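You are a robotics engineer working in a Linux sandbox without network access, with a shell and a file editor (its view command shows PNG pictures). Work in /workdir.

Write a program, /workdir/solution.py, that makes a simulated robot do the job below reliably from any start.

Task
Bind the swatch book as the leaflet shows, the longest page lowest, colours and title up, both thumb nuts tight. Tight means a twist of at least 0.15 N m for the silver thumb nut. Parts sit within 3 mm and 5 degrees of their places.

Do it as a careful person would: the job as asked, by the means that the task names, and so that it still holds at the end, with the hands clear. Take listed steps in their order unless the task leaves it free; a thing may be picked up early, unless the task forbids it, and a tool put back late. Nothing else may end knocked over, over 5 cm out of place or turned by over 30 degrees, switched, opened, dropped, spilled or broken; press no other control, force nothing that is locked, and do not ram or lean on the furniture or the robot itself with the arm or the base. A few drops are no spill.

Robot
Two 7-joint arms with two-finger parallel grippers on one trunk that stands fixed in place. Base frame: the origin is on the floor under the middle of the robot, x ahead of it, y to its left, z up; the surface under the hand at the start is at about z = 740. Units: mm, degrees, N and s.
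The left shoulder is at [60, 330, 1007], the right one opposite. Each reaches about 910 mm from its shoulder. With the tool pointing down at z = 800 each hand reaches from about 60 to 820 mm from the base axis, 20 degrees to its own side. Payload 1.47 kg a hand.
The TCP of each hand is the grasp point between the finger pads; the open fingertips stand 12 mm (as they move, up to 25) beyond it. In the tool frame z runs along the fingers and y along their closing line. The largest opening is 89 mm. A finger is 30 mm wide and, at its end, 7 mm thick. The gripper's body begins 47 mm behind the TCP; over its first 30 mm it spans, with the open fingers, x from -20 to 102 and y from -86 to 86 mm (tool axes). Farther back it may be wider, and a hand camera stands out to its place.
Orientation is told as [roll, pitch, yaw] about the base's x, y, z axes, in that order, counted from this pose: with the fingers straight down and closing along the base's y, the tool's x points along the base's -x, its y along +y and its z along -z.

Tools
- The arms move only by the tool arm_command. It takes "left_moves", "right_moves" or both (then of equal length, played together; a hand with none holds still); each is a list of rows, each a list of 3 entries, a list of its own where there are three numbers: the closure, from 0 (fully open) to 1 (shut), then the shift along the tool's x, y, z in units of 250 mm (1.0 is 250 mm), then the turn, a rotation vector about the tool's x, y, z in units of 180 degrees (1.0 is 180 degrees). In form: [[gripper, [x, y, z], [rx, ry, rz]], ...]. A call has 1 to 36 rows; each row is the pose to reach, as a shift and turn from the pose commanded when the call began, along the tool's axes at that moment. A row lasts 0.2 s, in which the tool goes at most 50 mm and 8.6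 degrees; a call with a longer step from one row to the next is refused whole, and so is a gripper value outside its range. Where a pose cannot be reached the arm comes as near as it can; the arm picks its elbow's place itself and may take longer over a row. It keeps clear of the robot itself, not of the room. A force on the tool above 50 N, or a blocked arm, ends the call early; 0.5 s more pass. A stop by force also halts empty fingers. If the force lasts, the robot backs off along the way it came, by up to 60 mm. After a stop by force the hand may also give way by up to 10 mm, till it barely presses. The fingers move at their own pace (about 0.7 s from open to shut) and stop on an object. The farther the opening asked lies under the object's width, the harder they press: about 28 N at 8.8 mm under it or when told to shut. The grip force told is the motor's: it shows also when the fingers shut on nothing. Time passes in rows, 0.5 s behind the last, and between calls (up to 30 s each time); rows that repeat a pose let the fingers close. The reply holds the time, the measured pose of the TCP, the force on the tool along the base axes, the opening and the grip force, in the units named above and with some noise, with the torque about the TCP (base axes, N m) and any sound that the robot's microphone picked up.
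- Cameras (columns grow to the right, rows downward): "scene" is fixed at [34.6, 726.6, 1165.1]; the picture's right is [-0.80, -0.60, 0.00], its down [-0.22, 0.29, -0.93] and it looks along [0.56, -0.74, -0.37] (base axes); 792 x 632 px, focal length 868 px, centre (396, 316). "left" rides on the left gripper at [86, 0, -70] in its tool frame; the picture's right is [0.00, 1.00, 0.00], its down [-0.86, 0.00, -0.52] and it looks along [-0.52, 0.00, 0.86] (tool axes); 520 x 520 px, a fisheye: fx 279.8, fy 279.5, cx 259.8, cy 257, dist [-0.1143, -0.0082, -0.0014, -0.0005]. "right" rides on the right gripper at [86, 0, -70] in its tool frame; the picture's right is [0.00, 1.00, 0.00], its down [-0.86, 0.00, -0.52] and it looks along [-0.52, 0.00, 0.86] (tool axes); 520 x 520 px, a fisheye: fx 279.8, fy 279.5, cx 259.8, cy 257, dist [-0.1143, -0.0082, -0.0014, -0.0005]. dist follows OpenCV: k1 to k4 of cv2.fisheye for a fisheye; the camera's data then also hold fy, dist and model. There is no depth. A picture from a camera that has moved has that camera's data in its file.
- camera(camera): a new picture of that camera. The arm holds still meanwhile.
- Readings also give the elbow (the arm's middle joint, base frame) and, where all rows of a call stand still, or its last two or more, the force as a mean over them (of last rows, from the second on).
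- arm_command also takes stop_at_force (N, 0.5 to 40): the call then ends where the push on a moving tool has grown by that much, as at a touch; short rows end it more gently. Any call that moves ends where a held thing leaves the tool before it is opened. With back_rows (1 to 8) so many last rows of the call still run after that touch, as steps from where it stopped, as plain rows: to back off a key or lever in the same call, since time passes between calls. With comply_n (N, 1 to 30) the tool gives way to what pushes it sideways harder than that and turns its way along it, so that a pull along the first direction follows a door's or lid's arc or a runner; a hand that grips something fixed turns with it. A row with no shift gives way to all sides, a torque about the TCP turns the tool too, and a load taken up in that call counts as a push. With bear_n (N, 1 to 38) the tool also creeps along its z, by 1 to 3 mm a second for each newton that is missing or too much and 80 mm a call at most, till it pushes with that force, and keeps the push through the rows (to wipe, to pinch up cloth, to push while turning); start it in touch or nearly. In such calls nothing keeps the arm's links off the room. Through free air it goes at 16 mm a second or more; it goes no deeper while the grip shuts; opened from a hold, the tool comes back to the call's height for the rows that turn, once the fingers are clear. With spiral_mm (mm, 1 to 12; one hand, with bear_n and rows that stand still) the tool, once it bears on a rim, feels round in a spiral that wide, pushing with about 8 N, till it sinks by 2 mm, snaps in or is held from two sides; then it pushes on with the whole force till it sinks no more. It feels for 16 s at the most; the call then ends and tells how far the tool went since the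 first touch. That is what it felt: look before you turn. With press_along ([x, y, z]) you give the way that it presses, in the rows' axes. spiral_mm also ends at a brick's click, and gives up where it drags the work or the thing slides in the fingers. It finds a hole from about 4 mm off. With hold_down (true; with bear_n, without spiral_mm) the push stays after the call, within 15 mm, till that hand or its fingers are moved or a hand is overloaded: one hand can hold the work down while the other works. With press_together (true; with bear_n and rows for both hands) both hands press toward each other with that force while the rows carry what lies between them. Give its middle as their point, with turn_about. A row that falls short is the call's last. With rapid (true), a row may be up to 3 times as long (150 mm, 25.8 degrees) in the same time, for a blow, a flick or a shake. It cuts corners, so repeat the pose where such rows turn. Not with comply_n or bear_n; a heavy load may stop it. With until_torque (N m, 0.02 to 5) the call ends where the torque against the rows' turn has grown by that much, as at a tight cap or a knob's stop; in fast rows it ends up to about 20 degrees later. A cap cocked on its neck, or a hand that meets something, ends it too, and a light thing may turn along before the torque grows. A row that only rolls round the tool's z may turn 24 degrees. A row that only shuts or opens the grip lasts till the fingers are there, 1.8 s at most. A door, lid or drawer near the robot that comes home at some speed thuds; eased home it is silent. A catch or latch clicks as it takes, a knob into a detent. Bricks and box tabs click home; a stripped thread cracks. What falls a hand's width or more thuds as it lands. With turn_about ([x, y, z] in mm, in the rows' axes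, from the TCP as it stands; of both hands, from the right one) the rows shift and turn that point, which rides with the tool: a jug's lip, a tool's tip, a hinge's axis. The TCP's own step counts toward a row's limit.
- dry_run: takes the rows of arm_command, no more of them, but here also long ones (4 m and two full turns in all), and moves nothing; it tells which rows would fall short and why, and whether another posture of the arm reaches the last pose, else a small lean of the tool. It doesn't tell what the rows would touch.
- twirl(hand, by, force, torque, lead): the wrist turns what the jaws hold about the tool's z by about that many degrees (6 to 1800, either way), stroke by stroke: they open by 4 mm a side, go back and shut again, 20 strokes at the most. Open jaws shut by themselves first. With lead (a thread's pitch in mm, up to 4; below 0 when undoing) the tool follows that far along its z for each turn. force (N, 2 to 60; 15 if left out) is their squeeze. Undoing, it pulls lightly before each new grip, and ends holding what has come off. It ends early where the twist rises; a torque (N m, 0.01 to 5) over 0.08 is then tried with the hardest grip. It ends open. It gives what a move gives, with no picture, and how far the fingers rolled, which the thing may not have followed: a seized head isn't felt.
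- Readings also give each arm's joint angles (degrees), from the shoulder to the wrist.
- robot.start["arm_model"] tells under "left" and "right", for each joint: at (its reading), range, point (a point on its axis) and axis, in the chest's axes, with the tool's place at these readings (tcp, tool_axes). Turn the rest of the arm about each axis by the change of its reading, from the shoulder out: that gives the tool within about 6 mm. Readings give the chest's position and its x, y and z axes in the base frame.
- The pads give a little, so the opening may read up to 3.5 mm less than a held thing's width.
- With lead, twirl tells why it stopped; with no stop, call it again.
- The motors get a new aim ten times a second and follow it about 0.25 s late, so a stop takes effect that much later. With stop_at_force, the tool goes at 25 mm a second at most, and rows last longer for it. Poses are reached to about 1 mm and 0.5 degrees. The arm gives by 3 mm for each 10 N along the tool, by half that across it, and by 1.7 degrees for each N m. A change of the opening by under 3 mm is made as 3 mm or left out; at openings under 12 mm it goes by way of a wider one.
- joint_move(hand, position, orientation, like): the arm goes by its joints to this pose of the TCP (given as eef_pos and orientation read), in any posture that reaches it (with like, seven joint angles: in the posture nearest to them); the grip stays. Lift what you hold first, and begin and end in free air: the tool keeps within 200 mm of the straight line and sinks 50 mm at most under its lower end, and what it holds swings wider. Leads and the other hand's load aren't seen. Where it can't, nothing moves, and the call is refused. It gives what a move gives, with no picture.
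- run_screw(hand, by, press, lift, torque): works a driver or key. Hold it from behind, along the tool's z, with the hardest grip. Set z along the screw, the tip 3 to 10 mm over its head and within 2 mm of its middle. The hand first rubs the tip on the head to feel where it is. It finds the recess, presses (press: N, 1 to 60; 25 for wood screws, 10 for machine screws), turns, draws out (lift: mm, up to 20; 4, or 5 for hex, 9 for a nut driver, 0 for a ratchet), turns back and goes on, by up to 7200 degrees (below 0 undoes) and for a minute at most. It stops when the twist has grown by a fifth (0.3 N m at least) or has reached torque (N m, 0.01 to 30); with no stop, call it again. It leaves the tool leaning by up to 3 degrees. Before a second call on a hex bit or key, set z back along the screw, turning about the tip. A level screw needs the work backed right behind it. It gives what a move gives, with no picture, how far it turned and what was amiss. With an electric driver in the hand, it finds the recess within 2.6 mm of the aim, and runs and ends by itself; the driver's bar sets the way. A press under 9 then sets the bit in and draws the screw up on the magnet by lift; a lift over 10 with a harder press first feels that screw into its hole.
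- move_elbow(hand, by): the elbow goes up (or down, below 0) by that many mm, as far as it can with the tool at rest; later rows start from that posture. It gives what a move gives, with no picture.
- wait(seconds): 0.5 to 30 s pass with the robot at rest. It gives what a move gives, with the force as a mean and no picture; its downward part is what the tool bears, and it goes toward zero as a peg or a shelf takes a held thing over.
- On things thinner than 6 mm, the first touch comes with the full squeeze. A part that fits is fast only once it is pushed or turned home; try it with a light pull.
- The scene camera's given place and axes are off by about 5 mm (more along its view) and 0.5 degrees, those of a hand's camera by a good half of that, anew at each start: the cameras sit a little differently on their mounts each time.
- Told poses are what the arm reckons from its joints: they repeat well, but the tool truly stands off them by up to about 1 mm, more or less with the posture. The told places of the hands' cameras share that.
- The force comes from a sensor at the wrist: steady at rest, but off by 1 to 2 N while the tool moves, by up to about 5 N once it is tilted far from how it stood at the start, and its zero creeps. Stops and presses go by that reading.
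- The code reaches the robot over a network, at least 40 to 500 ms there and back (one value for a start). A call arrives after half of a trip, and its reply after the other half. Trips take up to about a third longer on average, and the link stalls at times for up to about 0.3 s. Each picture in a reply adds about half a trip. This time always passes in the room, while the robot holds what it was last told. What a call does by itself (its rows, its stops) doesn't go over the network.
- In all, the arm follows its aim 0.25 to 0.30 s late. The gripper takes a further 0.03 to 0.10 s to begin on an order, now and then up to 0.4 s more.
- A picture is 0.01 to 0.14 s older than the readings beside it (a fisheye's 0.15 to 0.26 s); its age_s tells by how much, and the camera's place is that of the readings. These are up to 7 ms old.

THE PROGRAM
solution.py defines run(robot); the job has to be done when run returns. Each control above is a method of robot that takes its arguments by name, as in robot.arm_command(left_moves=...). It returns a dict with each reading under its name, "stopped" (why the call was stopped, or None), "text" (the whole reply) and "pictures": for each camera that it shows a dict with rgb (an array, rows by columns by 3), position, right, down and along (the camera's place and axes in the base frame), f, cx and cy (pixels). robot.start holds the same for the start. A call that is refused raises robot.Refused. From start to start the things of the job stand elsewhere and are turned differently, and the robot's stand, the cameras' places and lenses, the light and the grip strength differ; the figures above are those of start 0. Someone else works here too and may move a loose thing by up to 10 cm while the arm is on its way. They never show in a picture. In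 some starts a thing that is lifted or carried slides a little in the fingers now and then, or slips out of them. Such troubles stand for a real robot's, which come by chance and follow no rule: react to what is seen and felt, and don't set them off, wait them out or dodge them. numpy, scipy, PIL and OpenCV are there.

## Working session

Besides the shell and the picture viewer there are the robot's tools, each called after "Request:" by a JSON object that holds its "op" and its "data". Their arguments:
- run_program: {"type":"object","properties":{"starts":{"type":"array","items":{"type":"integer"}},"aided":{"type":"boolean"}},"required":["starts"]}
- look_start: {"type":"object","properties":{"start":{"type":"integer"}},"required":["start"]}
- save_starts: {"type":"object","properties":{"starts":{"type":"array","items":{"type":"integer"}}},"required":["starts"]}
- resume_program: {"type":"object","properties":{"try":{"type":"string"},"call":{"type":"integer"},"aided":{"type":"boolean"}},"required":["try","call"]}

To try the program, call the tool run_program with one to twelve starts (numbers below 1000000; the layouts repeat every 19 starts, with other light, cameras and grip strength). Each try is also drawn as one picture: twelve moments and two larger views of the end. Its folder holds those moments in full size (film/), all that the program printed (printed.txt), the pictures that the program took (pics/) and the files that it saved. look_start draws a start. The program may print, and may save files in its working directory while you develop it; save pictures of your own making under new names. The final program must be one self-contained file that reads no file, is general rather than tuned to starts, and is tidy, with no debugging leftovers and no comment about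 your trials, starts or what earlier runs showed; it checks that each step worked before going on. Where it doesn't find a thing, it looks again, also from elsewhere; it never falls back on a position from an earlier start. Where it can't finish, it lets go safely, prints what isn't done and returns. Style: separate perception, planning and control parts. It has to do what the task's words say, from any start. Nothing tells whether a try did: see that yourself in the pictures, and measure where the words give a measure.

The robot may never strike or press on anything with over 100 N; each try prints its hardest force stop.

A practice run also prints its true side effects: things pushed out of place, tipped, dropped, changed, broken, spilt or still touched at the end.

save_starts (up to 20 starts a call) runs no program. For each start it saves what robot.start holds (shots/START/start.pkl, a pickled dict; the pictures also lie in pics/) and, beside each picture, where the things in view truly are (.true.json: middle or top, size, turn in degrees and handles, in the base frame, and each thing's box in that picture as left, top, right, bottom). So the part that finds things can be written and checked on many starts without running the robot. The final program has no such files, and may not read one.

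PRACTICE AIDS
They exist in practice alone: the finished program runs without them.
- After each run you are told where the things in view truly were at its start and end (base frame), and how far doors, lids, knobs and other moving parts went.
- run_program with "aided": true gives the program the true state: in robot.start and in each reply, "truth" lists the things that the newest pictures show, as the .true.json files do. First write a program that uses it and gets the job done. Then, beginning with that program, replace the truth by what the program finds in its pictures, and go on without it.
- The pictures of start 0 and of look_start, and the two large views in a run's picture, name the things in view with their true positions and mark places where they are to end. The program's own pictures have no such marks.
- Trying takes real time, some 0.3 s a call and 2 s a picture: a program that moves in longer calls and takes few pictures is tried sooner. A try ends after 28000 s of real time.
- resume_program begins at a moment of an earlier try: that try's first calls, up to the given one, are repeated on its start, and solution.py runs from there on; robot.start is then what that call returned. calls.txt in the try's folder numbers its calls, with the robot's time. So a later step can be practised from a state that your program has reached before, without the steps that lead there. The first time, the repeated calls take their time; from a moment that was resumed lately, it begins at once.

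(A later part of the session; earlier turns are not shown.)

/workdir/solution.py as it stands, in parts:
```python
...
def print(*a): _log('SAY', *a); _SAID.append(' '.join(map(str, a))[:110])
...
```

```bash
cd /workdir/dev && sed -n 1,330p p3_control.py
```

```text
# ======================================================================================
# Control: one arm
# ======================================================================================

class Setback(Exception):
    """A step didn't work; it may be tried again after a new look."""


class Dropped(Setback):
    def __init__(self, part, pose):
        super().__init__(f"the {part.name} slipped out of the fingers")
        self.part, self.pose = part, lying(part, pose)


class BookMoved(Setback):
    def __init__(self):
        super().__init__("the book isn't where it was")


class Arm:
    """An arm with its gripper and its camera."""

    def __init__(self, robot, hand, bench):
        self.robot, self.hand, self.bench = robot, hand, bench
        side = 1 if hand == "left" else -1
        self.reach = Reach(np.array(robot.start["chest position"]) + robot.start["arm_model"][hand]["point"][0], side)
        self.correction, self.gains = Pose(), np.ones(3, np.float32)
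        self.opening = MAX_OPENING
        self.load = None
        self.note(robot.start)

    def note(self, reply):
        """Takes in the readings of a reply, and returns why its call was stopped."""
        angles = reply[f"{self.hand}_orientation"]
        self.tool = Pose(Rotation.from_euler("xyz", angles, degrees=True).as_matrix() @ DOWN, reply[f"{self.hand}_eef_pos"])
        self.width, self.joints = reply[f"{self.hand}_width"], reply[f"{self.hand}_joint angles"]
        self.force = np.array(reply[f"{self.hand}_force"], float)
        return reply["stopped"]

    def play(self, poses, **options):
        """Passes through tool poses; returns why it stopped early, if it did."""
        closure, start = 1 - self.opening / MAX_OPENING, self.tool
        for first in range(0, len(poses), 20):
            steps = [start.inv() @ pose for pose in poses[first:first + 20]]
            rows = [[closure, (step.t / 250).tolist(), (Rotation.from_matrix(step.R).as_rotvec() / np.pi).tolist()]
                    for step in steps]
            stopped = self.note(self.robot.arm_command(**{f"{self.hand}_moves": rows}, **options))
            if stopped:
                return stopped
            start = start @ steps[-1]
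        return None

    def path_to(self, target, step):
        """The way to a pose on which the wrist doesn't run into its stop."""
        reach = self.reach
        roughly = (reach.side * (reach.winding(target) - 180 - self.joints[6])
                   + reach.bearing(target.t) - reach.bearing(self.tool.t))
        change = wrapped(yaw_of(target) - yaw_of(self.tool))
        if abs(change) > 10:
            change += 360 * round((roughly - change) / 360)
        return path(self.tool, target, change, step)

    def error(self, target):
        return np.linalg.norm(target.t - self.tool.t), np.degrees(Rotation.from_matrix(target.R.T @ self.tool.R).magnitude())

    def boxes(self, tool):
        return self.load.boxes(tool) if self.load else hand_boxes(tool, self.width)

    def move(self, target, step=40.0):
        blocked = [clearance(self.boxes(tool), [self.bench.leaflet]) <= 0 for tool in self.path_to(target, step)]
        if blocked[-1] or any(dropwhile(bool, blocked)):
            raise Setback(f"the leaflet is in the {self.hand} hand's way")
        for _ in range(2):
            stopped = self.play(self.path_to(target, step))
            self.check_load()
            if stopped:
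                raise Setback(f"the {self.hand} arm was {stopped}")
            if max(self.error(target)) < 5:
                return
        raise Setback(f"the {self.hand} arm fell short")

    def settle(self, target):
        """The arm goes in steps of about 1 mm and half a degree; this finds the step nearest to a pose."""
        for _ in range(5):
            miss, yaw = target.t - self.tool.t, wrapped(yaw_of(target) - yaw_of(self.tool))
            if np.linalg.norm(miss[:2]) < 0.6 and abs(miss[2]) < 0.7 and abs(yaw) < 0.35:
                break
            self.play([Pose(turn(Z, 0.7 * yaw * (abs(yaw) >= 0.35)) @ self.tool.R, self.tool.t + 0.7 * miss)])
        self.check_load()

    def feel(self, shift, force=3.5, step=1.5):
        """Shifts slowly; returns whether it touched something on the way."""
        stopped = self.play(path(self.tool, self.tool.moved(shift), 0.0, step), stop_at_force=force)
        self.check_load()
        return bool(stopped)

    def lowest(self, tool):
        return lowest_point(self.boxes(tool))

    def raised(self, tool, z):
        """A tool pose, lifted till nothing of the hand or its load is under a height."""
        return self.reach.leaned(tool.moved(max(z - self.lowest(tool), 0) * Z))[0]

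    def carry_z(self):
        return CARRY_Z + DROOP * bool(self.load and self.load.part in LEAVES)

    def rise(self):
        if self.lowest(self.tool) < self.carry_z() - 3:
            self.move(self.raised(self.tool, self.carry_z()), 12.0)

    def travel(self, target):
        """Goes up, over and down to a pose."""
        self.rise()
        over = self.raised(target, self.carry_z())
        sag = max(self.carry_z() - 4 - min(map(self.lowest, self.path_to(over, 40.0))), 0)
        if sag > 0:
            self.move(self.reach.leaned(self.tool.moved(sag * Z))[0])
            self.move(self.reach.leaned(over.moved(sag * Z))[0], 30.0)
        self.move(over, 30.0 if self.load else 45.0)
        if max(self.error(target)) > 2:
            self.move(target, 10.0)

    def arrive(self, target):
        """Travels to a pose at which the arm is to work, and sees that its shoulder has room to turn."""
        self.travel(target)
        if abs(self.joints[0]) > 110:
            self.straighten()
            self.travel(target)

    def set_jaws(self, opening):
        self.opening = float(np.clip(opening, 0, MAX_OPENING))
        self.play([self.tool])

    def holds(self, part):
        return abs(self.width - part.width) < 4.5

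    def check_load(self):
        if self.load and not self.holds(self.load.part):
            load, self.load = self.load, None
            raise Dropped(load.part, self.tool @ load.held)

    def take(self, part, pose, grip):
        """Pinches a part from above. The fingertips sink as they shut, so the hand first feels how deep they can go."""
        if self.load:
            raise Setback(f"the {self.load.part.name} is still in the fingers")
        opening = opening_for(part, grip)
        sink, approach = finger_sink(part, grip), grip @ Pose(t=-22 * Z)
        self.rise()
        self.set_jaws(opening)
        self.travel(approach)
        self.settle(approach)
        self.feel((22 + sink) * grip.R[:, 2])
        short = sink - (grip.inv() @ self.tool.t)[2]
        if short > (8.0 if part in LEAVES else 4.5) and self.lowest(self.tool) > BOARD_Z + 1:
            raise Setback(f"the fingers met something beside the {part.name}")
        if part in LEAVES:  # to catch a thin edge, fingertips that have landed stay nearly down
            sink -= np.clip(short, 0, sink / 2)
        self.play([self.tool.moved(-sink * grip.R[:, 2])])
        self.set_jaws(part.width - 10)
        if not self.holds(part):
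            self.set_jaws(max(opening, self.width + 6))
            raise Setback(f"the fingers didn't shut on the {part.name}")
        self.load = Load(part, self.tool.inv() @ pose, pose)

    def touch(self, tool):
        """Brings the shut fingers down to a pose; returns whether they touched something before."""
        self.rise()
        self.set_jaws(0)
        self.arrive(tool.moved(30 * Z))
        return self.feel(-30 * Z)

    def push(self, plan):
        """Pushes with the shut fingers, at the planned height or just clear of what they feel under them."""
        self.touch(plan.tool.moved(-6 * Z))
        self.play([self.tool.at_height(max(plan.tool.t[2], self.tool.t[2] + 1.2))])
        run_up = RUN_UP * unit(plan.shift)
        self.feel(run_up + plan.shift, 5.0)
        self.play([self.tool.moved(-run_up)])

    def let_go(self):
        """Opens the jaws a little and draws the hand out; returns where the part was."""
        load, self.load = self.load, None
        self.set_jaws(load.part.width + 9)
        pose = self.tool @ load.held
        self.rise()
        return pose

    def put_down(self, tool):
        """Lowers the load till it or the fingers touch down, and lets go."""
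        self.travel(tool.moved(20 * Z))
        self.feel(-35 * Z)
        return self.let_go()

    def look(self):
        self.play([self.tool])
        picture = self.robot.camera(camera=self.hand)["pictures"][self.hand]
        return View(picture, self.correction, self.gains, self.tool, self.bench.decoys() + gripper_boxes(self.tool, self.width))

    def look_from(self, tool):
        self.rise()
        if not self.load:
            self.opening = MAX_OPENING
        self.travel(plan_look(self.bench, tool))
        return self.look()

    def park(self):
        home = self.reach.wound(self.reach.shoulder + (430, 170 * self.reach.side, -50), 110)
        if self.error(home)[0] > 20:
            self.rise()
            self.move(home)

    def straighten(self):
        """Brings the arm, high over the table, into a posture with the elbow up."""
        tool = self.reach.wound(self.reach.shoulder + (450, -100 * self.reach.side, -40), 150)
        self.rise()
        if self.tool.t[2] < tool.t[2] - 50:
            self.play(self.path_to(self.reach.leaned(self.tool.at_height(tool.t[2] - 50))[0], 40.0))
        self.note(self.robot.joint_move(hand=self.hand, position=tool.t.tolist(), orientation=[0.0, 0.0, wrapped(yaw_of(tool))],
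                                        like=[12.0, 5.0, 0.0, 110.0, 0.0, 65.0, -30.0]))


# ======================================================================================
# Control: looking
# ======================================================================================

class Scout:
    """Carries the hand cameras about and keeps the model of the bench up to date."""

    def __init__(self, arms, bench):
        self.arms, self.bench = arms, bench
        self.book_heights = {}

    def engage(self, arm):
        """Clears the other arm out of this one's way."""
        for other in self.arms:
            if other is not arm:
                other.park()
        return arm

    def arms_from(self, point):
        return sorted(self.arms, key=lambda arm: np.linalg.norm(arm.reach.shoulder - point))

    def nearest_arm(self, point):
        return self.engage(self.arms_from(point)[0])

    def overviews(self, attempt):
        """A picture of each half of the board, from another place at each attempt."""
        ahead, rise, winding = ((0, 230, 180), (-70, 200, 60), (60, 260, 150), (-90, 300, 300))[attempt % 4]
        views = {}
        for arm in sorted(self.arms, key=lambda arm: arm.reach.side * arm.tool.t[1]):  # first the one that is in the way
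            point = self.bench.board @ (-190 * arm.reach.side, ahead, 0)
            views[arm] = arm.look_from(arm.reach.viewpoint(point, rise, winding))
        return [views[arm] for arm in self.arms]

    def survey(self):
        """Finds the board, the plates with the rails under them, and the nuts that are plain to see."""
        bench, board = self.bench, None
        for attempt in range(5):
            views = self.overviews(attempt)
            board = board or search_board(views, bench.board)
            if board is None:
                continue
            bench.board = board
            for arm, view in zip(self.arms, views):
                arm.gains *= view.balance(board)
            for plate in [BACK] + LEAVES:
                fit = None if plate in bench.plates else search_plate(views, plate, board, (860, 440))
                if fit:
                    bench.plates[plate] = fit.pose.levelled()
            if len(bench.plates) == len(LEAVES) + 1:
                bench.nuts = [Pose(t=point) for point in upright_nuts(views, board.moved(NUT.thickness * Z), (760, 340), 2)]
                bench.rails = {leaf: bench.plates[leaf].at_height(BOARD_Z + RAIL_HEIGHT) for leaf in LEAVES}
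                return
        raise Setback("not found: " + ", ".join(plate.name for plate in [BACK] + LEAVES if plate not in bench.plates))

    def calibrate(self, arm):
        """Finds how the arm's camera sits on its mount, from several views of one page."""
        reach = self.engage(arm).reach
        page = min(PAGES, key=lambda page: abs(np.linalg.norm(self.bench.plates[page].t - reach.shoulder) - 450))
        arm.correction = Pose()
        pose, _ = self.locate(arm, page)
        views = []
        for rise, winding, lean in ((150, 110, 0), (65, 45, 0), (60, 110, 22), (50, 180, -22), (65, 240, 0), (50, 300, 0)):
            tool = reach.wound(pose.t + rise * Z, winding)
            views.append(arm.look_from(reach.leaned(tool.turned(turn(tool.R[:, 1], lean), pose.t), pose.t)[0]))
        correction, pose, agreement = fit_camera_mount(views, page, pose)
        if agreement < 0.75:
            raise Setback(f"the views of the {page.name} don't agree")
        arm.correction, self.bench.plates[page] = correction, pose

    def look_over(self, arm, plate, aside=0):
        """A view from above the place where a plate is thought to be, with the camera at one of its ends."""
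        pose, reach = self.bench.plates[plate].levelled(), arm.reach
        tools = [upright_tool(pose @ (0, aside, 60), pose.yaw + half_turn) for half_turn in (0, 180)]
        tool = min(tools, key=lambda tool: abs(reach.winding(tool) - 140))
        return self.engage(arm).look_from(reach.leaned(tool, tool.t - 60 * Z)[0])

    def search(self, arm, plate):
        """Looks for a plate that isn't where it was: first nearby, then all over the board."""
        last, leaning = self.bench.plates[plate], plate in LEAVES and plate not in self.bench.bound
        view = arm.look_from(arm.reach.viewpoint(last.t, 190, 150))
        fit = search_plate([view], plate, last.levelled(), (420, 420), leaning)
        for attempt in range(4):
            fit = fit or search_plate(self.overviews(attempt), plate, self.bench.board, (900, 500), leaning)
        if fit is None:
            raise Setback(f"the {plate.name} wasn't found")
        return fit.pose

    def locate(self, arm, plate, asides=(0,), views=None):
        """The pose of a plate, and a view from close above that shows it."""
        for _ in range(4):
            guess, views = self.bench.plates[plate], views or [self.look_over(arm, plate, aside) for aside in asides]
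            fit = best_plate_fit(views, plate, [guess] + leanings(guess) * (len(views) > 1))
            self.bench.plates[plate] = fit.pose if fit else self.search(arm, plate)
            if fit and np.linalg.norm((fit.pose.t - guess.t)[:2]) < 20:
                return fit.pose, views[-1]
            views = None
        raise Setback(f"the {plate.name} can't be made out")

    def locate_leaf(self, arm, leaf):
        """The pose of a loose leaf. Off the rails it may lean on something, which takes a view from either side,
        and may have nudged the book."""
        bench = self.bench
        if bench.on_rails(leaf):
            self.locate(arm, leaf)
        if not bench.on_rails(leaf):
            pose, view = self.locate(arm, leaf, (-40, 40))
            self.fit_book(arm, view, bench.book, [leaf.box(pose)], 8.0)
```

```bash
cd /workdir/dev && python3 - <<'E'
p='p3_control.py'
s=open(p).read()
s=s.replace("fingertips that have landed stay nearly down","fingertips that have landed stay down").replace("sink -= np.clip(short, 0, sink / 2)","sink -= np.clip(short, 0, sink)")
open(p,'w').write(s)
E
sed -n 330,760p p3_control.py
```

```text
            self.fit_book(arm, view, bench.book, [leaf.box(pose)], 8.0)
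        return bench.plates[leaf]

    def fit_book(self, arm, view, guess, leaves=(), reach=3.0):
        """Notes where a view shows the back, near a guess and under the bound and other leaves; returns whether it does."""
        guess, leeway = lying(BACK, guess), 1.5
        if arm in self.book_heights:
            guess, leeway = guess.at_height(self.book_heights[arm]), 0.3
        fit = fit_plate([view], BACK, guess, (5, 5, leeway, 0.3, 0.3, 3), reach, [*self.bench.stack(guess), *leaves])
        if fit.sure:
            self.bench.put(BACK, fit.pose.levelled())
            self.book_heights.setdefault(arm, fit.pose.t[2])
        return fit.sure

    def locate_book(self, arm):
        """Finds the book by its topmost plate, or by its back if something lies on that plate; returns the view of it."""
        bench, top = self.bench, self.bench.top
        view = self.look_over(arm, top)
        if top is BACK or best_plate_fit([view], top, [bench.plates[top]]) or not self.fit_book(arm, view, bench.book):
            pose, view = self.locate(arm, top, views=[view])
            bench.put(BACK, lying(BACK, pose if top is BACK else pose @ seat(top).inv()))
            self.fit_book(arm, view, bench.book)
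        return view

    def sees_seated(self, arm, leaf):
        pose, view = self.locate(arm, leaf)
        self.fit_book(arm, view, pose @ seat(leaf).inv(), [leaf.box(pose)])
        return is_seated(leaf, pose, self.bench.book)

    @staticmethod
    def sight_load(arm):
        """Measures how the load sits in the hand; returns the view of it."""
        load, view = arm.load, arm.look()
        part, guess = load.part, view.tool @ load.held
        fit = fit_held_nut(view, guess) if part is NUT else fit_held_plate(view, part, guess)
        if fit is None:
            raise Setback(f"the {part.name} can't be made out in the fingers")
        load.held = view.tool.inv() @ fit.pose
        view.blockers.append(part.box(fit.pose, 2.0))
        return view

    def sight_book(self, arm, views):
        """Measures where the book lies in the views that measured the load, so that the camera's errors cancel."""
        guess = self.book_for(arm)
        fit = fit_plate(views, BACK, guess, (5, 5, 0.3, 0.1, 0.1, 3), 3, self.bench.stack(guess))
        if not fit.sure:
            raise BookMoved()
        self.bench.put(BACK, fit.pose.levelled())

    def book_for(self, arm):
        """The book at the height at which this arm's camera sees it."""
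        return self.bench.book.at_height(self.book_heights[arm])

    def examine_nut(self, arm, near):
        """The pose of the nut near a point, from two or three sides, or None."""
        views = []
        for rise, winding, back in ((100, 110, 50), (80, 40, 0), (80, 230, 0)):
            tool = arm.reach.viewpoint(near, rise, winding)
            views.append(arm.look_from(arm.reach.leaned(tool.moved(-back * tool.R[:, 0]), near)[0]))
            fit = best_nut_fit(views, near, self.bench.known_nuts()) if len(views) > 1 else None
            if fit and (len(views) == 3 or (fit.pose.tilt < 6 and fit.outline > 0.75)):
                return settled_nut(views, fit.pose)
        return None

    def find_nuts(self, count):
        """Looks over the board unless so many loose nuts are known, and further afield as long as none is."""
        bench = self.bench
        for attempt in range(1, 5):
            if len(bench.nuts) >= (count if attempt == 1 else 1):
                return
            views, size = self.overviews(attempt), (780, 340) if attempt < 3 else (1000, 400)
            spots = upright_nuts(views, bench.board.moved(NUT.thickness * Z), size, 4)
            spots += small_things(views, bench.board.moved(5 * Z), size, bench.landmarks(), 3)
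            if attempt == 2:
                spots += list(bench.book @ np.outer((-55, 0, 55), X) + 20 * Z)
            for point in spots:
                if len(bench.nuts) < count and all(np.linalg.norm((point - nut)[:2]) > 28 for nut in bench.known_nuts()):
                    bench.nuts += filter(None, [self.examine_nut(self.nearest_arm(point), point)])
        if not bench.nuts:
            raise Setback("no loose thumb nut was found")

    def nut_height(self, view, post):
        """How far the nut on a post stands above its seat; None if there is no nut on that post."""
        target = self.bench.book @ nut_seat(post)
        fits = [fit_nut([view], target.moved(z * Z), (0.5, 0.5, 3, 0.5, 0.5, 0.5)) for z in (0, 3, 6)]
        fit = max(fits, key=lambda fit: fit.outline)
        return fit.pose.t[2] - target.t[2] if fit.outline > 0.7 else None


# ======================================================================================
# The job
# ======================================================================================

FULL_TWIST, LEAST_TWIST = 0.23, 0.17  # N m; a nut is tight from 0.15 on


class Binder:
    def __init__(self, robot):
        self.robot = robot
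        self.bench = Bench()
        self.arms = [Arm(robot, hand, self.bench) for hand in ("left", "right")]
        self.reaches = [arm.reach for arm in self.arms]
        self.scout = Scout(self.arms, self.bench)
        self.home = None
        self.book_ready = False

    def bind(self):
        steps = [("find the parts", self.prepare)]
        steps += [(f"thread the {leaf.name}", lambda leaf=leaf: self.thread(leaf)) for leaf in LEAVES]
        steps += [(f"tighten the {arm.hand} thumb nut", lambda post=post: self.fasten(post)) for post, arm in enumerate(self.arms)]
        undone = [name for name, _ in dropwhile(lambda step: self.attempt(*step), steps)]
        for name, step in (("put the book back in its place", self.return_book), ("clear the hands", self.clear_hands)):
            if not self.attempt(name, step):
                undone.append(name)
        print("Not done: " + "; ".join(undone) if undone else "The swatch book is bound.")

    def attempt(self, name, step):
        """Repeats a step till it tells that it is done, or till the same setback has come too often."""
        troubles = Counter()
        for _ in range(20):
            try:
                if step():
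                    return True
            except (Setback, self.robot.Refused) as trouble:
                self.note(f"To {name}", trouble)
                self.recover()
                troubles[str(trouble)] += 1
                if troubles[str(trouble)] == 7:
                    break
        return False

    def note(self, when, trouble):
        print(f"{when}: {trouble}")
        if isinstance(trouble, BookMoved):
            self.book_ready = False
        if isinstance(trouble, Dropped):
            self.bench.put(trouble.part, trouble.pose)

    def recover(self):
        """Frees the hands and gives the arms a fresh posture."""
        arms = sorted(self.arms, key=lambda arm: arm.load is not None)
        for remedy, arm in product((self.withdraw, Arm.straighten, self.lay_aside), arms):
            try:
                remedy(arm)
            except (Setback, self.robot.Refused) as trouble:
                self.note("While recovering", trouble)

    def withdraw(self, arm):
        self.lay_aside(arm)
        arm.park()

    def clear_hands(self):
        for arm in self.arms:
            self.withdraw(arm)
        return True

    def prepare(self):
        for arm in self.arms:
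            arm.straighten()
        self.scout.survey()
        for arm in self.arms:
            self.scout.calibrate(arm)
        return True

    def pick(self, arm, part, pose):
        grip, _ = plan_grip(arm.reach, self.bench, part, pose)
        try:
            arm.take(part, pose, grip)
        except Setback:
            self.bench.failed_grips.append(grip)
            raise
        self.bench.failed_grips.clear()
        self.bench.pushed_from.clear()
        for tool in plan_way_inward(self.bench, arm.tool, arm.load) if part is NUT else ():
            arm.move(tool, 10.0)
        arm.rise()

    def place(self, arm, spot):
        part, tool = arm.load.part, plan_release(arm.reach, self.bench, arm.load, spot)
        pose = self.scout.engage(arm).put_down(tool)
        self.bench.put(part, pose.levelled().at_height(spot.t[2]))
        if angle_between(tool.R[:, 2], -Z) > 45:  # coming straight back from such a lean may flip the wrist
            arm.straighten()

    def lay_aside(self, arm, taker=None):
        """Puts the arm's load, if it has one, where it or another arm can take it anew."""
        if arm.load:
            self.place(arm, plan_rest([arm.reach, (taker or arm).reach], self.bench, arm.load))

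    def move_book(self, target):
        bench, scout = self.bench, self.scout
        arm = scout.nearest_arm(bench.book.t)
        scout.locate_book(arm)
        self.pick(arm, BACK, bench.book)
        self.place(arm, target)
        scout.locate_book(arm)

    def fetch_book(self):
        """Has each camera find the book, and moves it unless both arms can work on it."""
        bench, scout = self.bench, self.scout
        for arm in scout.arms_from(bench.book.t):
            scout.locate_book(arm)
            self.home = self.home or bench.book
            if not book_in_reach(self.reaches, bench.book, 5):
                place = plan_work_place(self.reaches, bench)
                if place is None:
                    raise Setback("there is no room for the book in reach of both arms")
                self.move_book(place)
                return False
        self.book_ready = len(scout.book_heights) == len(self.arms)
        return self.book_ready

    def return_book(self):
        """One try at having the book near the place where it was found."""
        off = self.home.inv() @ self.bench.book if self.home else Pose()
        if np.linalg.norm(off.t[:2]) < 25 and abs(off.yaw) < 15:
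            return True
        self.move_book(self.home)
        return False

    def thread(self, leaf):
        """One try at getting a leaf over the posts and down on the stack."""
        bench, scout = self.bench, self.scout
        if not (self.book_ready or self.fetch_book()):
            return False
        arm = scout.nearest_arm(bench.plates[leaf].t)
        pose = scout.locate_leaf(arm, leaf)
        if not is_seated(leaf, pose, bench.book):
            if not (self.fetch_leaf(arm, leaf, pose) and self.bring_leaf(arm)):
                self.lay_aside(arm)
                return False
            self.lower_leaf(arm, leaf)
            arm.let_go()
            bench.put(leaf, bench.book @ seat(leaf))
        if not scout.sees_seated(arm, leaf):
            raise Setback(f"the {leaf.name} doesn't lie on the stack")
        bench.bound.append(leaf)
        return True

    def fetch_leaf(self, arm, leaf, pose):
        """Takes a leaf, or pushes it to where it can be taken; returns whether it is held."""
        bench = self.bench
        push = None if bench.on_rails(leaf) else plan_push(arm.reach, bench, leaf, pose)
        if push:
            bench.failed_grips.clear()
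            bench.pushed_from.append(push.tool)
            arm.push(push)
            bench.put(leaf, pose.moved(push.shift))
        else:
            self.pick(arm, leaf, pose)
        return push is None

    def bring_leaf(self, arm):
        """Carries the held leaf over the book and measures both; returns whether it can be laid as it sits."""
        load, views = arm.load, []
        for go, ahead in ((arm.arrive, -22), (arm.move, 26)):
            if load.square:
                go(arm.raised(plan_sighting(self.bench.book, load.held, ahead), CARRY_Z))
                views.append(self.scout.sight_load(arm))
        if load.square:
            self.scout.sight_book(arm, views)
        return load.square

    def lower_leaf(self, arm, leaf):
        """Lowers the held leaf over the posts, again and a little aside while it stays on top of one."""
        book, held = self.bench.book, arm.load.held
        clear = POST_HEIGHT - seat(leaf).t[2] + leaf.thickness
        for aside in (0 * X, 0.8 * X, -0.8 * X):
            tool = plan_laying(arm.reach, book @ Pose(t=aside), leaf, held, clear + 4)
            arm.move(arm.raised(tool, CARRY_Z), 15.0)
            arm.move(tool, 10.0)
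            arm.settle(tool)
            arm.feel(-(clear + 6) * Z, 3.0, 1.2)
            if (book.inv() @ arm.tool @ held @ leaf.holes())[:, 2].max() - leaf.thickness < POST_HEIGHT - POST_TIP:
                return
        raise Setback(f"the {leaf.name} stands on a post")

    def fasten(self, post):
        """One try at getting a nut on a post, and tight."""
        bench, scout = self.bench, self.scout
        arm, holder = self.arms[post], self.arms[1 - post]
        if not (self.book_ready or self.fetch_book()):
            return False
        height = scout.nut_height(scout.locate_book(arm), post)
        if not book_in_reach(self.reaches, bench.book, 10):
            raise BookMoved()
        if height is not None:
            arm.set_jaws(TWIRL_OPENING)
            arm.arrive(plan_stroke(arm.reach, bench.book, post, height))
            self.hold_book(holder)
        elif self.fetch_nut(arm, 2 - post):
            height = self.start_nut(arm, holder, post)
        else:
            return False
        tight = self.run_down(arm, post, height)
        arm.rise()
        holder.rise()
        height = scout.nut_height(scout.locate_book(arm), post)
        if not tight or height is None or height > 2:
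            raise Setback("the nut isn't down and tight")
        bench.fastened.append(post)
        return True

    def fetch_nut(self, arm, needed):
        """Takes a nut; returns whether it is now square in this arm's jaws."""
        bench, scout = self.bench, self.scout
        scout.find_nuts(needed)
        nut = min(bench.nuts, key=lambda nut: np.linalg.norm(nut.t - arm.reach.shoulder))
        bench.nuts.remove(nut)
        upright = arm.reach.stretch(upright_tool(nut.t + 30 * Z, 0)) <= MAX_STRETCH
        taker = scout.engage(arm) if upright else scout.nearest_arm(nut.t)
        pose = scout.examine_nut(taker, NUT.middle(nut) + NUT.thickness / 2 * Z)
        if pose is None:
            raise Setback("the nut isn't where it was")
        self.pick(taker, NUT, pose)
        if taker is arm and arm.load.cant < 2:
            return True
        self.lay_aside(taker, arm)
        return False

    def gauge_nut(self, arm, post):
        """Rests the held nut on the cover, which tells how deep it sits in the jaws; returns a view of that."""
        load = arm.load
        spot = self.scout.book_for(arm) @ ((0.35, 1, 1) * BACK.holes()[post] + seat(COVER).t[2] * Z)
        arm.arrive(plan_nut_carry(arm.reach, load.held, spot + 20 * Z))
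        if not arm.feel(-27 * Z, 3.0):
            raise Setback("the nut missed the cover")
        load.held.t[2] = (arm.tool.inv() @ spot)[2] - NUT.thickness
        return self.scout.sight_load(arm)

    def start_nut(self, arm, holder, post):
        """Slips the held nut over the tip of a post and has the book held; returns the nut's height over its seat."""
        load = arm.load
        for _ in range(3):
            gauging = self.gauge_nut(arm, post)
            arm.travel(plan_nut_carry(arm.reach, load.held, self.bench.book @ post_top(post) + 12 * Z))
            self.scout.sight_book(arm, [gauging, self.scout.sight_load(arm)])
            if load.cant > 4 or abs(load.held.t[0]) > 8 or load.held.t[2] + NUT.thickness < finger_reach(NUT.width) + 1.5:
                raise Setback("the nut sits askew in the fingers")
            slipped_on = self.probe_post(arm, post)
            self.hold_book(holder)  # also before lifting: a nut that is part way on takes the book along
            if slipped_on:
                return POST_HEIGHT - POST_TIP - seat(COVER).t[2]
            arm.rise()
            holder.park()
        raise Setback("the nut doesn't go over the post")

    def probe_post(self, arm, post):
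        """Lowers the held nut on a post, again and a little aside while it stays on top; returns whether it slipped on."""
        load, top = arm.load, self.bench.book @ post_top(post)
        for aside in 0.8 * np.array([0 * X, 0 * X, X, -X, Y, -Y, 2 * X, -2 * X]):
            tool = plan_nut_carry(arm.reach, load.held, top + 3 * Z + arm.tool.R @ aside)
            arm.move(tool, 10.0)
            arm.settle(tool)
            arm.feel(-(POST_TIP + 7) * Z, 3.0, 1.0)
            held = load.held
            self.scout.sight_load(arm)
            sunk, slid = top[2] - (arm.tool @ held @ (-NUT.thickness * Z))[2], np.linalg.norm(load.held.t - held.t)
            if sunk > POST_TIP / 2 or slid > 0.8:
                return abs(sunk - POST_TIP) < POST_TIP / 2 and slid < 2
        return False

    def hold_book(self, arm):
        if not arm.touch(plan_hold(arm.reach, self.bench.book)):
            raise Setback("the holding hand missed the book")
        arm.play([arm.tool] * 5, bear_n=12.0, press_along=(-Z @ arm.tool.R).tolist(), hold_down=True)

    def run_down(self, arm, post, height):
        """Turns the nut under the hand down its thread; returns whether it came tight."""
        arm.load, twist, stops = None, FULL_TWIST, 0
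        arm.set_jaws(TWIRL_OPENING)
        while stops < 2 and height > -3:
            arm.move(plan_stroke(arm.reach, self.bench.book, post, max(height, 0)))
            stopped = arm.note(self.robot.twirl(hand=arm.hand, by=TWIRL_STROKE, force=15, torque=twist, lead=NUT_PITCH))
            if stopped and "torque" not in stopped:
                raise Setback(stopped)
            stops += bool(stopped)
            if not stopped:
                height -= NUT_PITCH * TWIRL_STROKE / 360
            if not stopped and height < -0.2:  # the fingers slip before they give this twist
                twist = max(twist - 0.03, LEAST_TWIST)
        return stops == 2


def run(robot):
    Binder(robot).bind()
```

```bash
cd /workdir/dev && cat build.sh && cat x_base.py | head -80 && mkdir -p bak6 && cp p?_*.py bak6/
```

```text
#!/bin/bash
# build.sh [final | extra dev files]
cd /workdir/dev
if [ "$1" = final ]; then cat p0_geometry.py p1_perception.py p2_planning.py p3_control.py > ../solution.py
else cat p0_geometry.py p1_perception.py p2_planning.py p3_control.py wrap.py "$@" > ../solution.py; fi
python -m py_compile ../solution.py && wc -l ../solution.py

_CORR=[([0.6, -1.2, -1.9],[-0.67, -0.24, -0.24]),([1.1, 1.7, 2.8],[-0.11, 0.18, 0.49])]
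_CAP=1e9
def _binder(robot, board, plates, bound):
    b = Binder(robot); bench = b.bench
    bench.board = Pose(turn(Z, board[2]), (*board[:2], BOARD_Z))
    for part, (x, y, yaw) in zip([BACK] + LEAVES, plates):
        bench.plates[part] = Pose(turn(Z, yaw), (x, y, BOARD_Z + part.thickness + RAIL_HEIGHT * (part is not BACK)))
    bench.rails = {leaf: bench.plates[leaf].at_height(BOARD_Z + RAIL_HEIGHT) for leaf in LEAVES}
    bench.bound = LEAVES[:bound]
    for leaf in bench.bound: bench.plates[leaf] = bench.book @ seat(leaf)
    for arm, (t, r) in zip(b.arms, _CORR):
        arm.correction = Pose(turn(np.array(r), 1.0), t); b.scout.book_heights[arm] = 754.0
    return b
def _truth(robot, hand, tag, *words):
    rep = robot.camera(camera=hand)
    _log('SAY TRUTH', tag, [(t['name'][-5:], t['centre'], t['yaw'], t['tilt'], t['foot_top_z']) for t in rep['truth'] if any(w in t['name'] for w in words)])
```

```bash
cd /workdir/dev && ./build.sh final && python3 -m pyflakes ../solution.py; python3 -c "
for s in (600,601,602,603,604,608,609,610,612,613,615,616): print(s, s%19, end='; ')"
```

```text
1908 ../solution.py
600 11; 601 12; 602 13; 603 14; 604 15; 608 0; 609 1; 610 2; 612 4; 613 5; 615 7; 616 8; 
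python3.13: No module named pyflakes
```

Request:
{"op": "run_program", "data": {"starts": [600,601,602,603,604,608,609,610,612,613,615,616]}}

```text
start 600: the program ran to its end; ended at 969 s after 410 calls; force stops 0; side effects: none; picture: runs/040_start600/film.png
truly, at the start (base frame, mm): blue swatch page middle [716.0, 106.0, 760.0], turned -98.0 degrees; teal swatch page middle [496.0, -262.0, 760.0], turned -103.0 degrees; orange swatch page middle [584.0, -277.0, 760.0], turned -99.0 degrees; pink swatch page middle [628.0, 121.0, 760.0], turned -102.0 degrees; black book cover middle [663.0, -291.0, 761.0], turned -101.0 degrees; silver thumb nut middle [509.0, 9.0, 755.0], turned -111.0 degrees; silver thumb nut middle [756.0, -12.0, 755.0], turned 108.0 degrees; swatch book back middle [620.0, -81.0, 763.0], turned -100.0 degrees; grey project board middle [613.0, -79.0, 749.0], turned -100.0 degrees; swatch book leaflet middle [876.0, -143.0, 873.0], turned -99.0 degrees
truly, at the end (base frame, mm): blue swatch page middle [626.0, -82.0, 755.0], turned -100.0 degrees; teal swatch page middle [629.0, -82.0, 758.0], turned -100.0 degrees; orange swatch page middle [633.0, -83.0, 761.0], turned -100.0 degrees; pink swatch page middle [637.0, -83.0, 764.0], turned -100.0 degrees; black book cover middle [641.0, -84.0, 768.0], turned -100.0 degrees; silver thumb nut middle [650.0, -35.0, 777.0], turned 105.0 degrees; silver thumb nut middle [632.0, -134.0, 777.0], turned -79.0 degrees
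The swatch book is bound.

start 601: the program ran to its end; ended at 1127 s after 474 calls; force stops 0; side effects: none; picture: runs/040_start601/film.png
truly, at the start (base frame, mm): blue swatch page middle [582.0, 337.0, 760.0], turned -77.0 degrees; teal swatch page middle [507.0, -85.0, 760.0], turned -82.0 degrees; orange swatch page middle [595.0, -68.0, 760.0], turned -78.0 degrees; pink swatch page middle [494.0, 320.0, 760.0], turned -81.0 degrees; black book cover middle [673.0, -52.0, 761.0], turned -80.0 degrees; silver thumb nut middle [395.0, 110.0, 751.0], turned 129.0 degrees; silver thumb nut middle [644.0, 367.0, 755.0], turned 20.0 degrees; swatch book back middle [558.0, 129.0, 763.0], turned -79.0 degrees; grey project board middle [552.0, 128.0, 749.0], turned -79.0 degrees; cream t-shirt middle [771.0, -786.0, 770.0], its own corners (two of the hem, then the upper outer ends) [[722.0, -813.0, 741.0], [722.0, -749.0, 741.0], [735.0, -696.0, 741.0], [818.0, -795.0, 741.0]], the middle of its top edge [750.0, -738.0, 773.0], 22% lying open
truly, at the end (base frame, mm): blue swatch page middle [563.0, 129.0, 755.0], turned -80.0 degrees; teal swatch page middle [567.0, 131.0, 758.0], turned -80.0 degrees; orange swatch page middle [571.0, 131.0, 761.0], turned -80.0 degrees; pink swatch page middle [575.0, 132.0, 764.0], turned -80.0 degrees; black book cover middle [579.0, 133.0, 768.0], turned -80.0 degrees; silver thumb nut middle [571.0, 181.0, 777.0], turned 150.0 degrees; silver thumb nut middle [588.0, 83.0, 777.0], turned -50.0 degrees; swatch book back middle [559.0, 129.0, 763.0], turned -80.0 degrees; black hand wheel middle [478.0, 894.0, 782.0], turned -89.0 degrees; grey project board middle [552.0, 128.0, 749.0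], turned -79.0 degrees; cream t-shirt middle [771.0, -786.0, 770.0], its own corners (two of the hem, then the upper outer ends) [[722.0, -813.0, 741.0], [722.0, -749.0, 741.0], [735.0, -696.0, 741.0], [818.0, -795.0, 741.0]], the middle of its top edge [750.0, -738.0, 773.0], 22% lying open
To tighten the left thumb nut: the fingers didn't shut on the thumb nut
The swatch book is bound.

start 602: the program ran to its end; ended at 1050 s after 377 calls; force stops 0; side effects: none; picture: runs/040_start602/film.png
truly, at the start (base frame, mm): blue swatch page middle [546.0, 191.0, 760.0], turned -88.0 degrees; teal swatch page middle [393.0, -210.0, 760.0], turned -93.0 degrees; orange swatch page middle [483.0, -210.0, 760.0], turned -89.0 degrees; pink swatch page middle [456.0, 190.0, 760.0], turned -92.0 degrees; black book cover middle [563.0, -209.0, 761.0], turned -91.0 degrees; silver thumb nut middle [612.0, 5.0, 755.0], turned 158.0 degrees; silver thumb nut middle [373.0, -64.0, 755.0], turned 16.0 degrees; swatch book back middle [483.0, -10.0, 763.0], turned -90.0 degrees; grey project board middle [477.0, -10.0, 749.0], turned -90.0 degrees; swatch book leaflet middle [772.0, 59.0, 873.0], turned -90.0 degrees
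truly, at the end (base frame, mm): blue swatch page middle [489.0, -10.0, 755.0], turned -91.0 degrees; teal swatch page middle [494.0, -10.0, 758.0], turned -91.0 degrees; orange swatch page middle [497.0, -10.0, 761.0], turned -91.0 degrees; pink swatch page middle [501.0, -10.0, 764.0], turned -91.0 degrees; black book cover middle [505.0, -10.0, 768.0], turned -91.0 degrees; silver thumb nut middle [504.0, -60.0, 777.0], turned -107.0 degrees; silver thumb nut middle [507.0, 40.0, 777.0], turned -115.0 degrees; black hand wheel middle [548.0, 757.0, 782.0], turned -100.0 degrees; beech feed block middle [433.0, 771.0, 765.0], turned -87.0 degrees; parts rest middle [548.0, 847.0, 751.0], turned -90.0 degrees; black bearing clamp middle [413.0, 851.0, 748.0], turned -86.0 degrees; white bed plate middle [570.0, 872.0, 765.0], turned 0.0 degrees
The swatch book is bound.

start 603: the program ran to its end; ended at 1129 s after 427 calls; force stops 0; side effects: none; picture: runs/040_start603/film.png
truly, at the start (base frame, mm): blue swatch page middle [643.0, 167.0, 760.0], turned -90.0 degrees; teal swatch page middle [477.0, -229.0, 760.0], turned -95.0 degrees; orange swatch page middle [567.0, -231.0, 760.0], turned -91.0 degrees; pink swatch page middle [553.0, 170.0, 760.0], turned -94.0 degrees; black book cover middle [647.0, -233.0, 761.0], turned -93.0 degrees; silver thumb nut middle [435.0, 275.0, 755.0], turned 4.0 degrees; silver thumb nut middle [449.0, 108.0, 755.0], turned 25.0 degrees; swatch book back middle [574.0, -31.0, 763.0], turned -92.0 degrees; grey project board middle [568.0, -31.0, 749.0], turned -92.0 degrees
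truly, at the end (base frame, mm): blue swatch page middle [579.0, -33.0, 755.0], turned -93.0 degrees; teal swatch page middle [584.0, -33.0, 758.0], turned -93.0 degrees; orange swatch page middle [588.0, -32.0, 761.0], turned -93.0 degrees; pink swatch page middle [591.0, -34.0, 764.0], turned -93.0 degrees; black book cover middle [596.0, -33.0, 768.0], turned -93.0 degrees; silver thumb nut middle [593.0, -83.0, 777.0], turned -164.0 degrees; silver thumb nut middle [599.0, 16.0, 777.0], turned -118.0 degrees; beech feed block middle [549.0, 751.0, 765.0], turned -89.0 degrees; black bearing clamp middle [531.0, 831.0, 748.0], turned -88.0 degrees; silver bearing block middle [532.0, 881.0, 759.0], turned -91.0 degrees
To tighten the left thumb nut: the fingers didn't shut on the thumb nut
The swatch book is bound.

start 604: the program ran to its end; ended at 935 s after 374 calls; force stops 0; side effects: none; picture: runs/040_start604/film.png
truly, at the start (base frame, mm): blue swatch page middle [524.0, 214.0, 760.0], turned -86.0 degrees; teal swatch page middle [383.0, -191.0, 760.0], turned -91.0 degrees; orange swatch page middle [473.0, -188.0, 760.0], turned -87.0 degrees; pink swatch page middle [434.0, 211.0, 760.0], turned -90.0 degrees; black book cover middle [553.0, -185.0, 761.0], turned -89.0 degrees; silver thumb nut middle [372.0, 290.0, 755.0], turned 37.0 degrees; silver thumb nut middle [388.0, 71.0, 755.0], turned 26.0 degrees; swatch book back middle [467.0, 12.0, 763.0], turned -88.0 degrees; grey project board middle [461.0, 12.0, 749.0], turned -88.0 degrees; swatch book leaflet middle [750.0, 34.0, 873.0], turned -87.0 degrees
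truly, at the end (base frame, mm): blue swatch page middle [472.0, 11.0, 755.0], turned -89.0 degrees; teal swatch page middle [476.0, 12.0, 758.0], turned -89.0 degrees; orange swatch page middle [481.0, 11.0, 761.0], turned -89.0 degrees; pink swatch page middle [484.0, 11.0, 764.0], turned -89.0 degrees; black book cover middle [489.0, 11.0, 768.0], turned -89.0 degrees; silver thumb nut middle [489.0, 61.0, 777.0], turned -140.0 degrees; silver thumb nut middle [489.0, -39.0, 777.0], turned 138.0 degrees
The swatch book is bound.

start 608: the program ran to its end; ended at 1436 s after 577 calls; force stops 0; side effects: none; picture: runs/040_start608/film.png
truly, at the start (base frame, mm): blue swatch page middle [612.0, 275.0, 760.0], turned -80.0 degrees; teal swatch page middle [512.0, -142.0, 760.0], turned -85.0 degrees; orange swatch page middle [601.0, -130.0, 760.0], turned -81.0 degrees; pink swatch page middle [523.0, 263.0, 760.0], turned -84.0 degrees; black book cover middle [680.0, -119.0, 761.0], turned -83.0 degrees; silver thumb nut middle [671.0, 306.0, 755.0], turned -129.0 degrees; silver thumb nut middle [395.0, 175.0, 748.0], turned 153.0 degrees; swatch book back middle [576.0, 68.0, 763.0], turned -82.0 degrees; grey project board middle [569.0, 67.0, 749.0], turned -82.0 degrees
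truly, at the end (base frame, mm): blue swatch page middle [581.0, 68.0, 755.0], turned -83.0 degrees; teal swatch page middle [586.0, 69.0, 758.0], turned -83.0 degrees; orange swatch page middle [590.0, 69.0, 761.0], turned -83.0 degrees; pink swatch page middle [593.0, 69.0, 764.0], turned -84.0 degrees; black book cover middle [598.0, 70.0, 768.0], turned -83.0 degrees; silver thumb nut middle [603.0, 20.0, 777.0], turned -150.0 degrees; silver thumb nut middle [592.0, 119.0, 777.0], turned 168.0 degrees; black hand wheel middle [541.0, 837.0, 782.0], turned -93.0 degrees
To tighten the left thumb nut: the thumb nut slipped out of the fingers
To tighten the left thumb nut: the thumb nut slipped out of the fingers
The swatch book is bound.

start 609: the program ran to its end; ended at 965 s after 396 calls; force stops 0; side effects: none; picture: runs/040_start609/film.png
truly, at the start (base frame, mm): blue swatch page middle [646.0, 297.0, 760.0], turned -75.0 degrees; teal swatch page middle [582.0, -128.0, 760.0], turned -80.0 degrees; orange swatch page middle [670.0, -108.0, 760.0], turned -76.0 degrees; pink swatch page middle [558.0, 277.0, 760.0], turned -79.0 degrees; black book cover middle [748.0, -90.0, 761.0], turned -78.0 degrees; silver thumb nut middle [682.0, 185.0, 755.0], turned -13.0 degrees; silver thumb nut middle [518.0, 216.0, 755.0], turned -160.0 degrees; swatch book back middle [628.0, 88.0, 763.0], turned -77.0 degrees; grey project board middle [621.0, 86.0, 749.0], turned -77.0 degrees
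truly, at the end (base frame, mm): blue swatch page middle [634.0, 88.0, 755.0], turned -78.0 degrees; teal swatch page middle [637.0, 90.0, 758.0], turned -78.0 degrees; orange swatch page middle [641.0, 90.0, 761.0], turned -78.0 degrees; pink swatch page middle [645.0, 91.0, 764.0], turned -78.0 degrees; black book cover middle [649.0, 92.0, 768.0], turned -78.0 degrees; silver thumb nut middle [659.0, 43.0, 777.0], turned -141.0 degrees; silver thumb nut middle [639.0, 141.0, 777.0], turned 97.0 degrees
The swatch book is bound.

start 610: the program ran to its end; ended at 1150 s after 476 calls; force stops 0; side effects: none; picture: runs/040_start610/film.png
truly, at the start (base frame, mm): blue swatch page middle [707.0, 297.0, 760.0], turned -75.0 degrees; teal swatch page middle [644.0, -127.0, 760.0], turned -80.0 degrees; orange swatch page middle [732.0, -107.0, 760.0], turned -76.0 degrees; pink swatch page middle [619.0, 277.0, 760.0], turned -79.0 degrees; black book cover middle [810.0, -90.0, 761.0], turned -78.0 degrees; silver thumb nut middle [494.0, 328.0, 755.0], turned 67.0 degrees; silver thumb nut middle [556.0, 19.0, 755.0], turned -175.0 degrees
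truly, at the end (base frame, mm): blue swatch page middle [692.0, 89.0, 755.0], turned -77.0 degrees; teal swatch page middle [697.0, 90.0, 758.0], turned -77.0 degrees; orange swatch page middle [700.0, 91.0, 761.0], turned -77.0 degrees; pink swatch page middle [704.0, 92.0, 764.0], turned -77.0 degrees; black book cover middle [708.0, 93.0, 768.0], turned -77.0 degrees; silver thumb nut middle [697.0, 142.0, 777.0], turned -96.0 degrees; silver thumb nut middle [719.0, 44.0, 777.0], turned -56.0 degrees; beech feed block middle [472.0, 840.0, 765.0], turned -74.0 degrees; black hand wheel middle [588.0, 850.0, 782.0], turned -88.0 degrees
To tighten the right thumb nut: it turns too hard, or the strokes slip, at about 0.22 N m
The swatch book is bound.

start 612: the program ran to its end; ended at 1057 s after 404 calls; force stops 0; side effects: none; picture: runs/040_start612/film.png
truly, at the start (base frame, mm): blue swatch page middle [631.0, 275.0, 760.0], turned -77.0 degrees; teal swatch page middle [552.0, -147.0, 760.0], turned -82.0 degrees; orange swatch page middle [640.0, -130.0, 760.0], turned -78.0 degrees; pink swatch page middle [542.0, 258.0, 760.0], turned -81.0 degrees; black book cover middle [719.0, -116.0, 761.0], turned -80.0 degrees; silver thumb nut middle [536.0, -12.0, 755.0], turned 40.0 degrees; silver thumb nut middle [726.0, 160.0, 755.0], turned -43.0 degrees; swatch book back middle [605.0, 67.0, 763.0], turned -79.0 degrees; grey project board middle [598.0, 66.0, 749.0], turned -79.0 degrees
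truly, at the end (base frame, mm): blue swatch page middle [611.0, 67.0, 755.0], turned -80.0 degrees; teal swatch page middle [615.0, 67.0, 758.0], turned -80.0 degrees; orange swatch page middle [619.0, 69.0, 761.0], turned -80.0 degrees; pink swatch page middle [622.0, 70.0, 764.0], turned -80.0 degrees; black book cover middle [626.0, 70.0, 768.0], turned -80.0 degrees; silver thumb nut middle [618.0, 119.0, 777.0], turned -94.0 degrees; silver thumb nut middle [635.0, 20.0, 777.0], turned -126.0 degrees
The swatch book is bound.

start 613: the program ran to its end; ended at 1073 s after 421 calls; force stops 0; side effects: none; picture: runs/040_start613/film.png
truly, at the start (base frame, mm): blue swatch page middle [579.0, 269.0, 760.0], turned -81.0 degrees; teal swatch page middle [477.0, -148.0, 760.0], turned -86.0 degrees; orange swatch page middle [566.0, -136.0, 760.0], turned -82.0 degrees; pink swatch page middle [490.0, 257.0, 760.0], turned -85.0 degrees; black book cover middle [645.0, -126.0, 761.0], turned -84.0 degrees; silver thumb nut middle [411.0, 135.0, 755.0], turned 150.0 degrees; silver thumb nut middle [366.0, 211.0, 755.0], turned 165.0 degrees; swatch book back middle [542.0, 62.0, 763.0], turned -83.0 degrees; grey project board middle [535.0, 61.0, 749.0], turned -83.0 degrees; swatch book leaflet middle [815.0, 12.0, 873.0], turned -80.0 degrees
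truly, at the end (base frame, mm): blue swatch page middle [547.0, 64.0, 755.0], turned -85.0 degrees; teal swatch page middle [552.0, 63.0, 758.0], turned -84.0 degrees; orange swatch page middle [556.0, 64.0, 761.0], turned -84.0 degrees; pink swatch page middle [559.0, 64.0, 764.0], turned -84.0 degrees; black book cover middle [563.0, 65.0, 768.0], turned -84.0 degrees; silver thumb nut middle [569.0, 15.0, 777.0], turned -52.0 degrees; silver thumb nut middle [558.0, 115.0, 777.0], turned 13.0 degrees; black hand wheel middle [511.0, 831.0, 782.0], turned -93.0 degrees; beech feed block middle [395.0, 831.0, 765.0], turned -80.0 degrees
To tighten the right thumb nut: the fingers didn't shut on the thumb nut
The swatch book is bound.

start 615: the program ran to its end; ended at 3751 s after 1799 calls; force stops 0; side effects: book nut0 on the floor; picture: runs/040_start615/film.png
truly, at the start (base frame, mm): blue swatch page middle [534.0, 173.0, 760.0], turned -92.0 degrees; teal swatch page middle [348.0, -214.0, 760.0], turned -97.0 degrees; orange swatch page middle [438.0, -221.0, 760.0], turned -93.0 degrees; pink swatch page middle [444.0, 180.0, 760.0], turned -96.0 degrees; black book cover middle [518.0, -227.0, 761.0], turned -95.0 degrees; silver thumb nut middle [310.0, 245.0, 750.0], turned 119.0 degrees; silver thumb nut middle [308.0, -29.0, 755.0], turned -154.0 degrees; swatch book back middle [455.0, -21.0, 763.0], turned -94.0 degrees; grey project board middle [448.0, -21.0, 749.0], turned -94.0 degrees; swatch book leaflet middle [732.0, -78.0, 873.0], turned -96.0 degrees
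truly, at the end (base frame, mm): blue swatch page middle [461.0, -20.0, 755.0], turned -92.0 degrees; teal swatch page middle [465.0, -20.0, 758.0], turned -93.0 degrees; orange swatch page middle [468.0, -20.0, 761.0], turned -93.0 degrees; pink swatch page middle [473.0, -21.0, 764.0], turned -93.0 degrees; black book cover middle [477.0, -21.0, 768.0], turned -92.0 degrees; silver thumb nut middle [480.0, 29.0, 777.0], turned 67.0 degrees; black hand wheel middle [583.0, 737.0, 782.0], turned -105.0 degrees; beech feed block middle [469.0, 761.0, 765.0], turned -91.0 degrees; parts rest middle [590.0, 827.0, 751.0], turned -94.0 degrees; black bearing clamp middle [455.0, 842.0, 748.0], turned -91.0 degrees; white bed plate middle [613.0, 850.0, 765.0], turned -4.0 degrees; silver bearing block middle [459.0, 892.0, 759.0], turned -94.0 degrees
To tighten the left thumb nut: the jaws are shut, and hold nothing
To tighten the left thumb nut: the leaflet is in the right hand's way
To tighten the left thumb nut: the fingers didn't shut on the thumb nut
To tighten the left thumb nut: the leaflet is in the right hand's way
To tighten the right thumb nut: no loose thumb nut was found
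To tighten the right thumb nut: the right arm fell short
To tighten the right thumb nut: the nut isn't where it was
To tighten the right thumb nut: no loose thumb nut was found
To tighten the right thumb nut: the right arm fell short
To tighten the right thumb nut: the nut isn't where it was
To tighten the right thumb nut: no loose thumb nut was found
To tighten the right thumb nut: the nut isn't where it was
To tighten the right thumb nut: the right arm fell short
To tighten the right thumb nut: no loose thumb nut was found
To tighten the right thumb nut: the right arm fell short
To tighten the right thumb nut: the right arm fell short
To tighten the right thumb nut: the nut isn't where it was
To tighten the right thumb nut: the leaflet is in the right hand's way
To tighten the right thumb nut: the leaflet is in the right hand's way
To tighten the right thumb nut: the leaflet is in the right hand's way
To tighten the right thumb nut: the right arm fell short
To tighten the right thumb nut: no loose thumb nut was found
To tighten the right thumb nut: the right arm fell short
Not done: tighten the right thumb nut

start 616: the program ran to its end; ended at 1013 s after 399 calls; force stops 0; side effects: none; picture: runs/040_start616/film.png
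truly, at the start (base frame, mm): blue swatch page middle [608.0, 319.0, 760.0], turned -74.0 degrees; teal swatch page middle [555.0, -107.0, 760.0], turned -79.0 degrees; orange swatch page middle [643.0, -85.0, 760.0], turned -75.0 degrees; pink swatch page middle [521.0, 297.0, 760.0], turned -78.0 degrees; black book cover middle [720.0, -65.0, 761.0], turned -77.0 degrees; silver thumb nut middle [690.0, 275.0, 755.0], turned 10.0 degrees; silver thumb nut middle [712.0, 144.0, 755.0], turned 91.0 degrees; swatch book back middle [595.0, 109.0, 763.0], turned -76.0 degrees; grey project board middle [589.0, 108.0, 749.0], turned -76.0 degrees
truly, at the end (base frame, mm): blue swatch page middle [600.0, 111.0, 755.0], turned -80.0 degrees; teal swatch page middle [604.0, 111.0, 758.0], turned -79.0 degrees; orange swatch page middle [607.0, 113.0, 761.0], turned -79.0 degrees; pink swatch page middle [611.0, 114.0, 764.0], turned -79.0 degrees; black book cover middle [614.0, 113.0, 768.0], turned -80.0 degrees; silver thumb nut middle [607.0, 163.0, 777.0], turned -152.0 degrees; silver thumb nut middle [625.0, 65.0, 777.0], turned -20.0 degrees
The swatch book is bound.
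```

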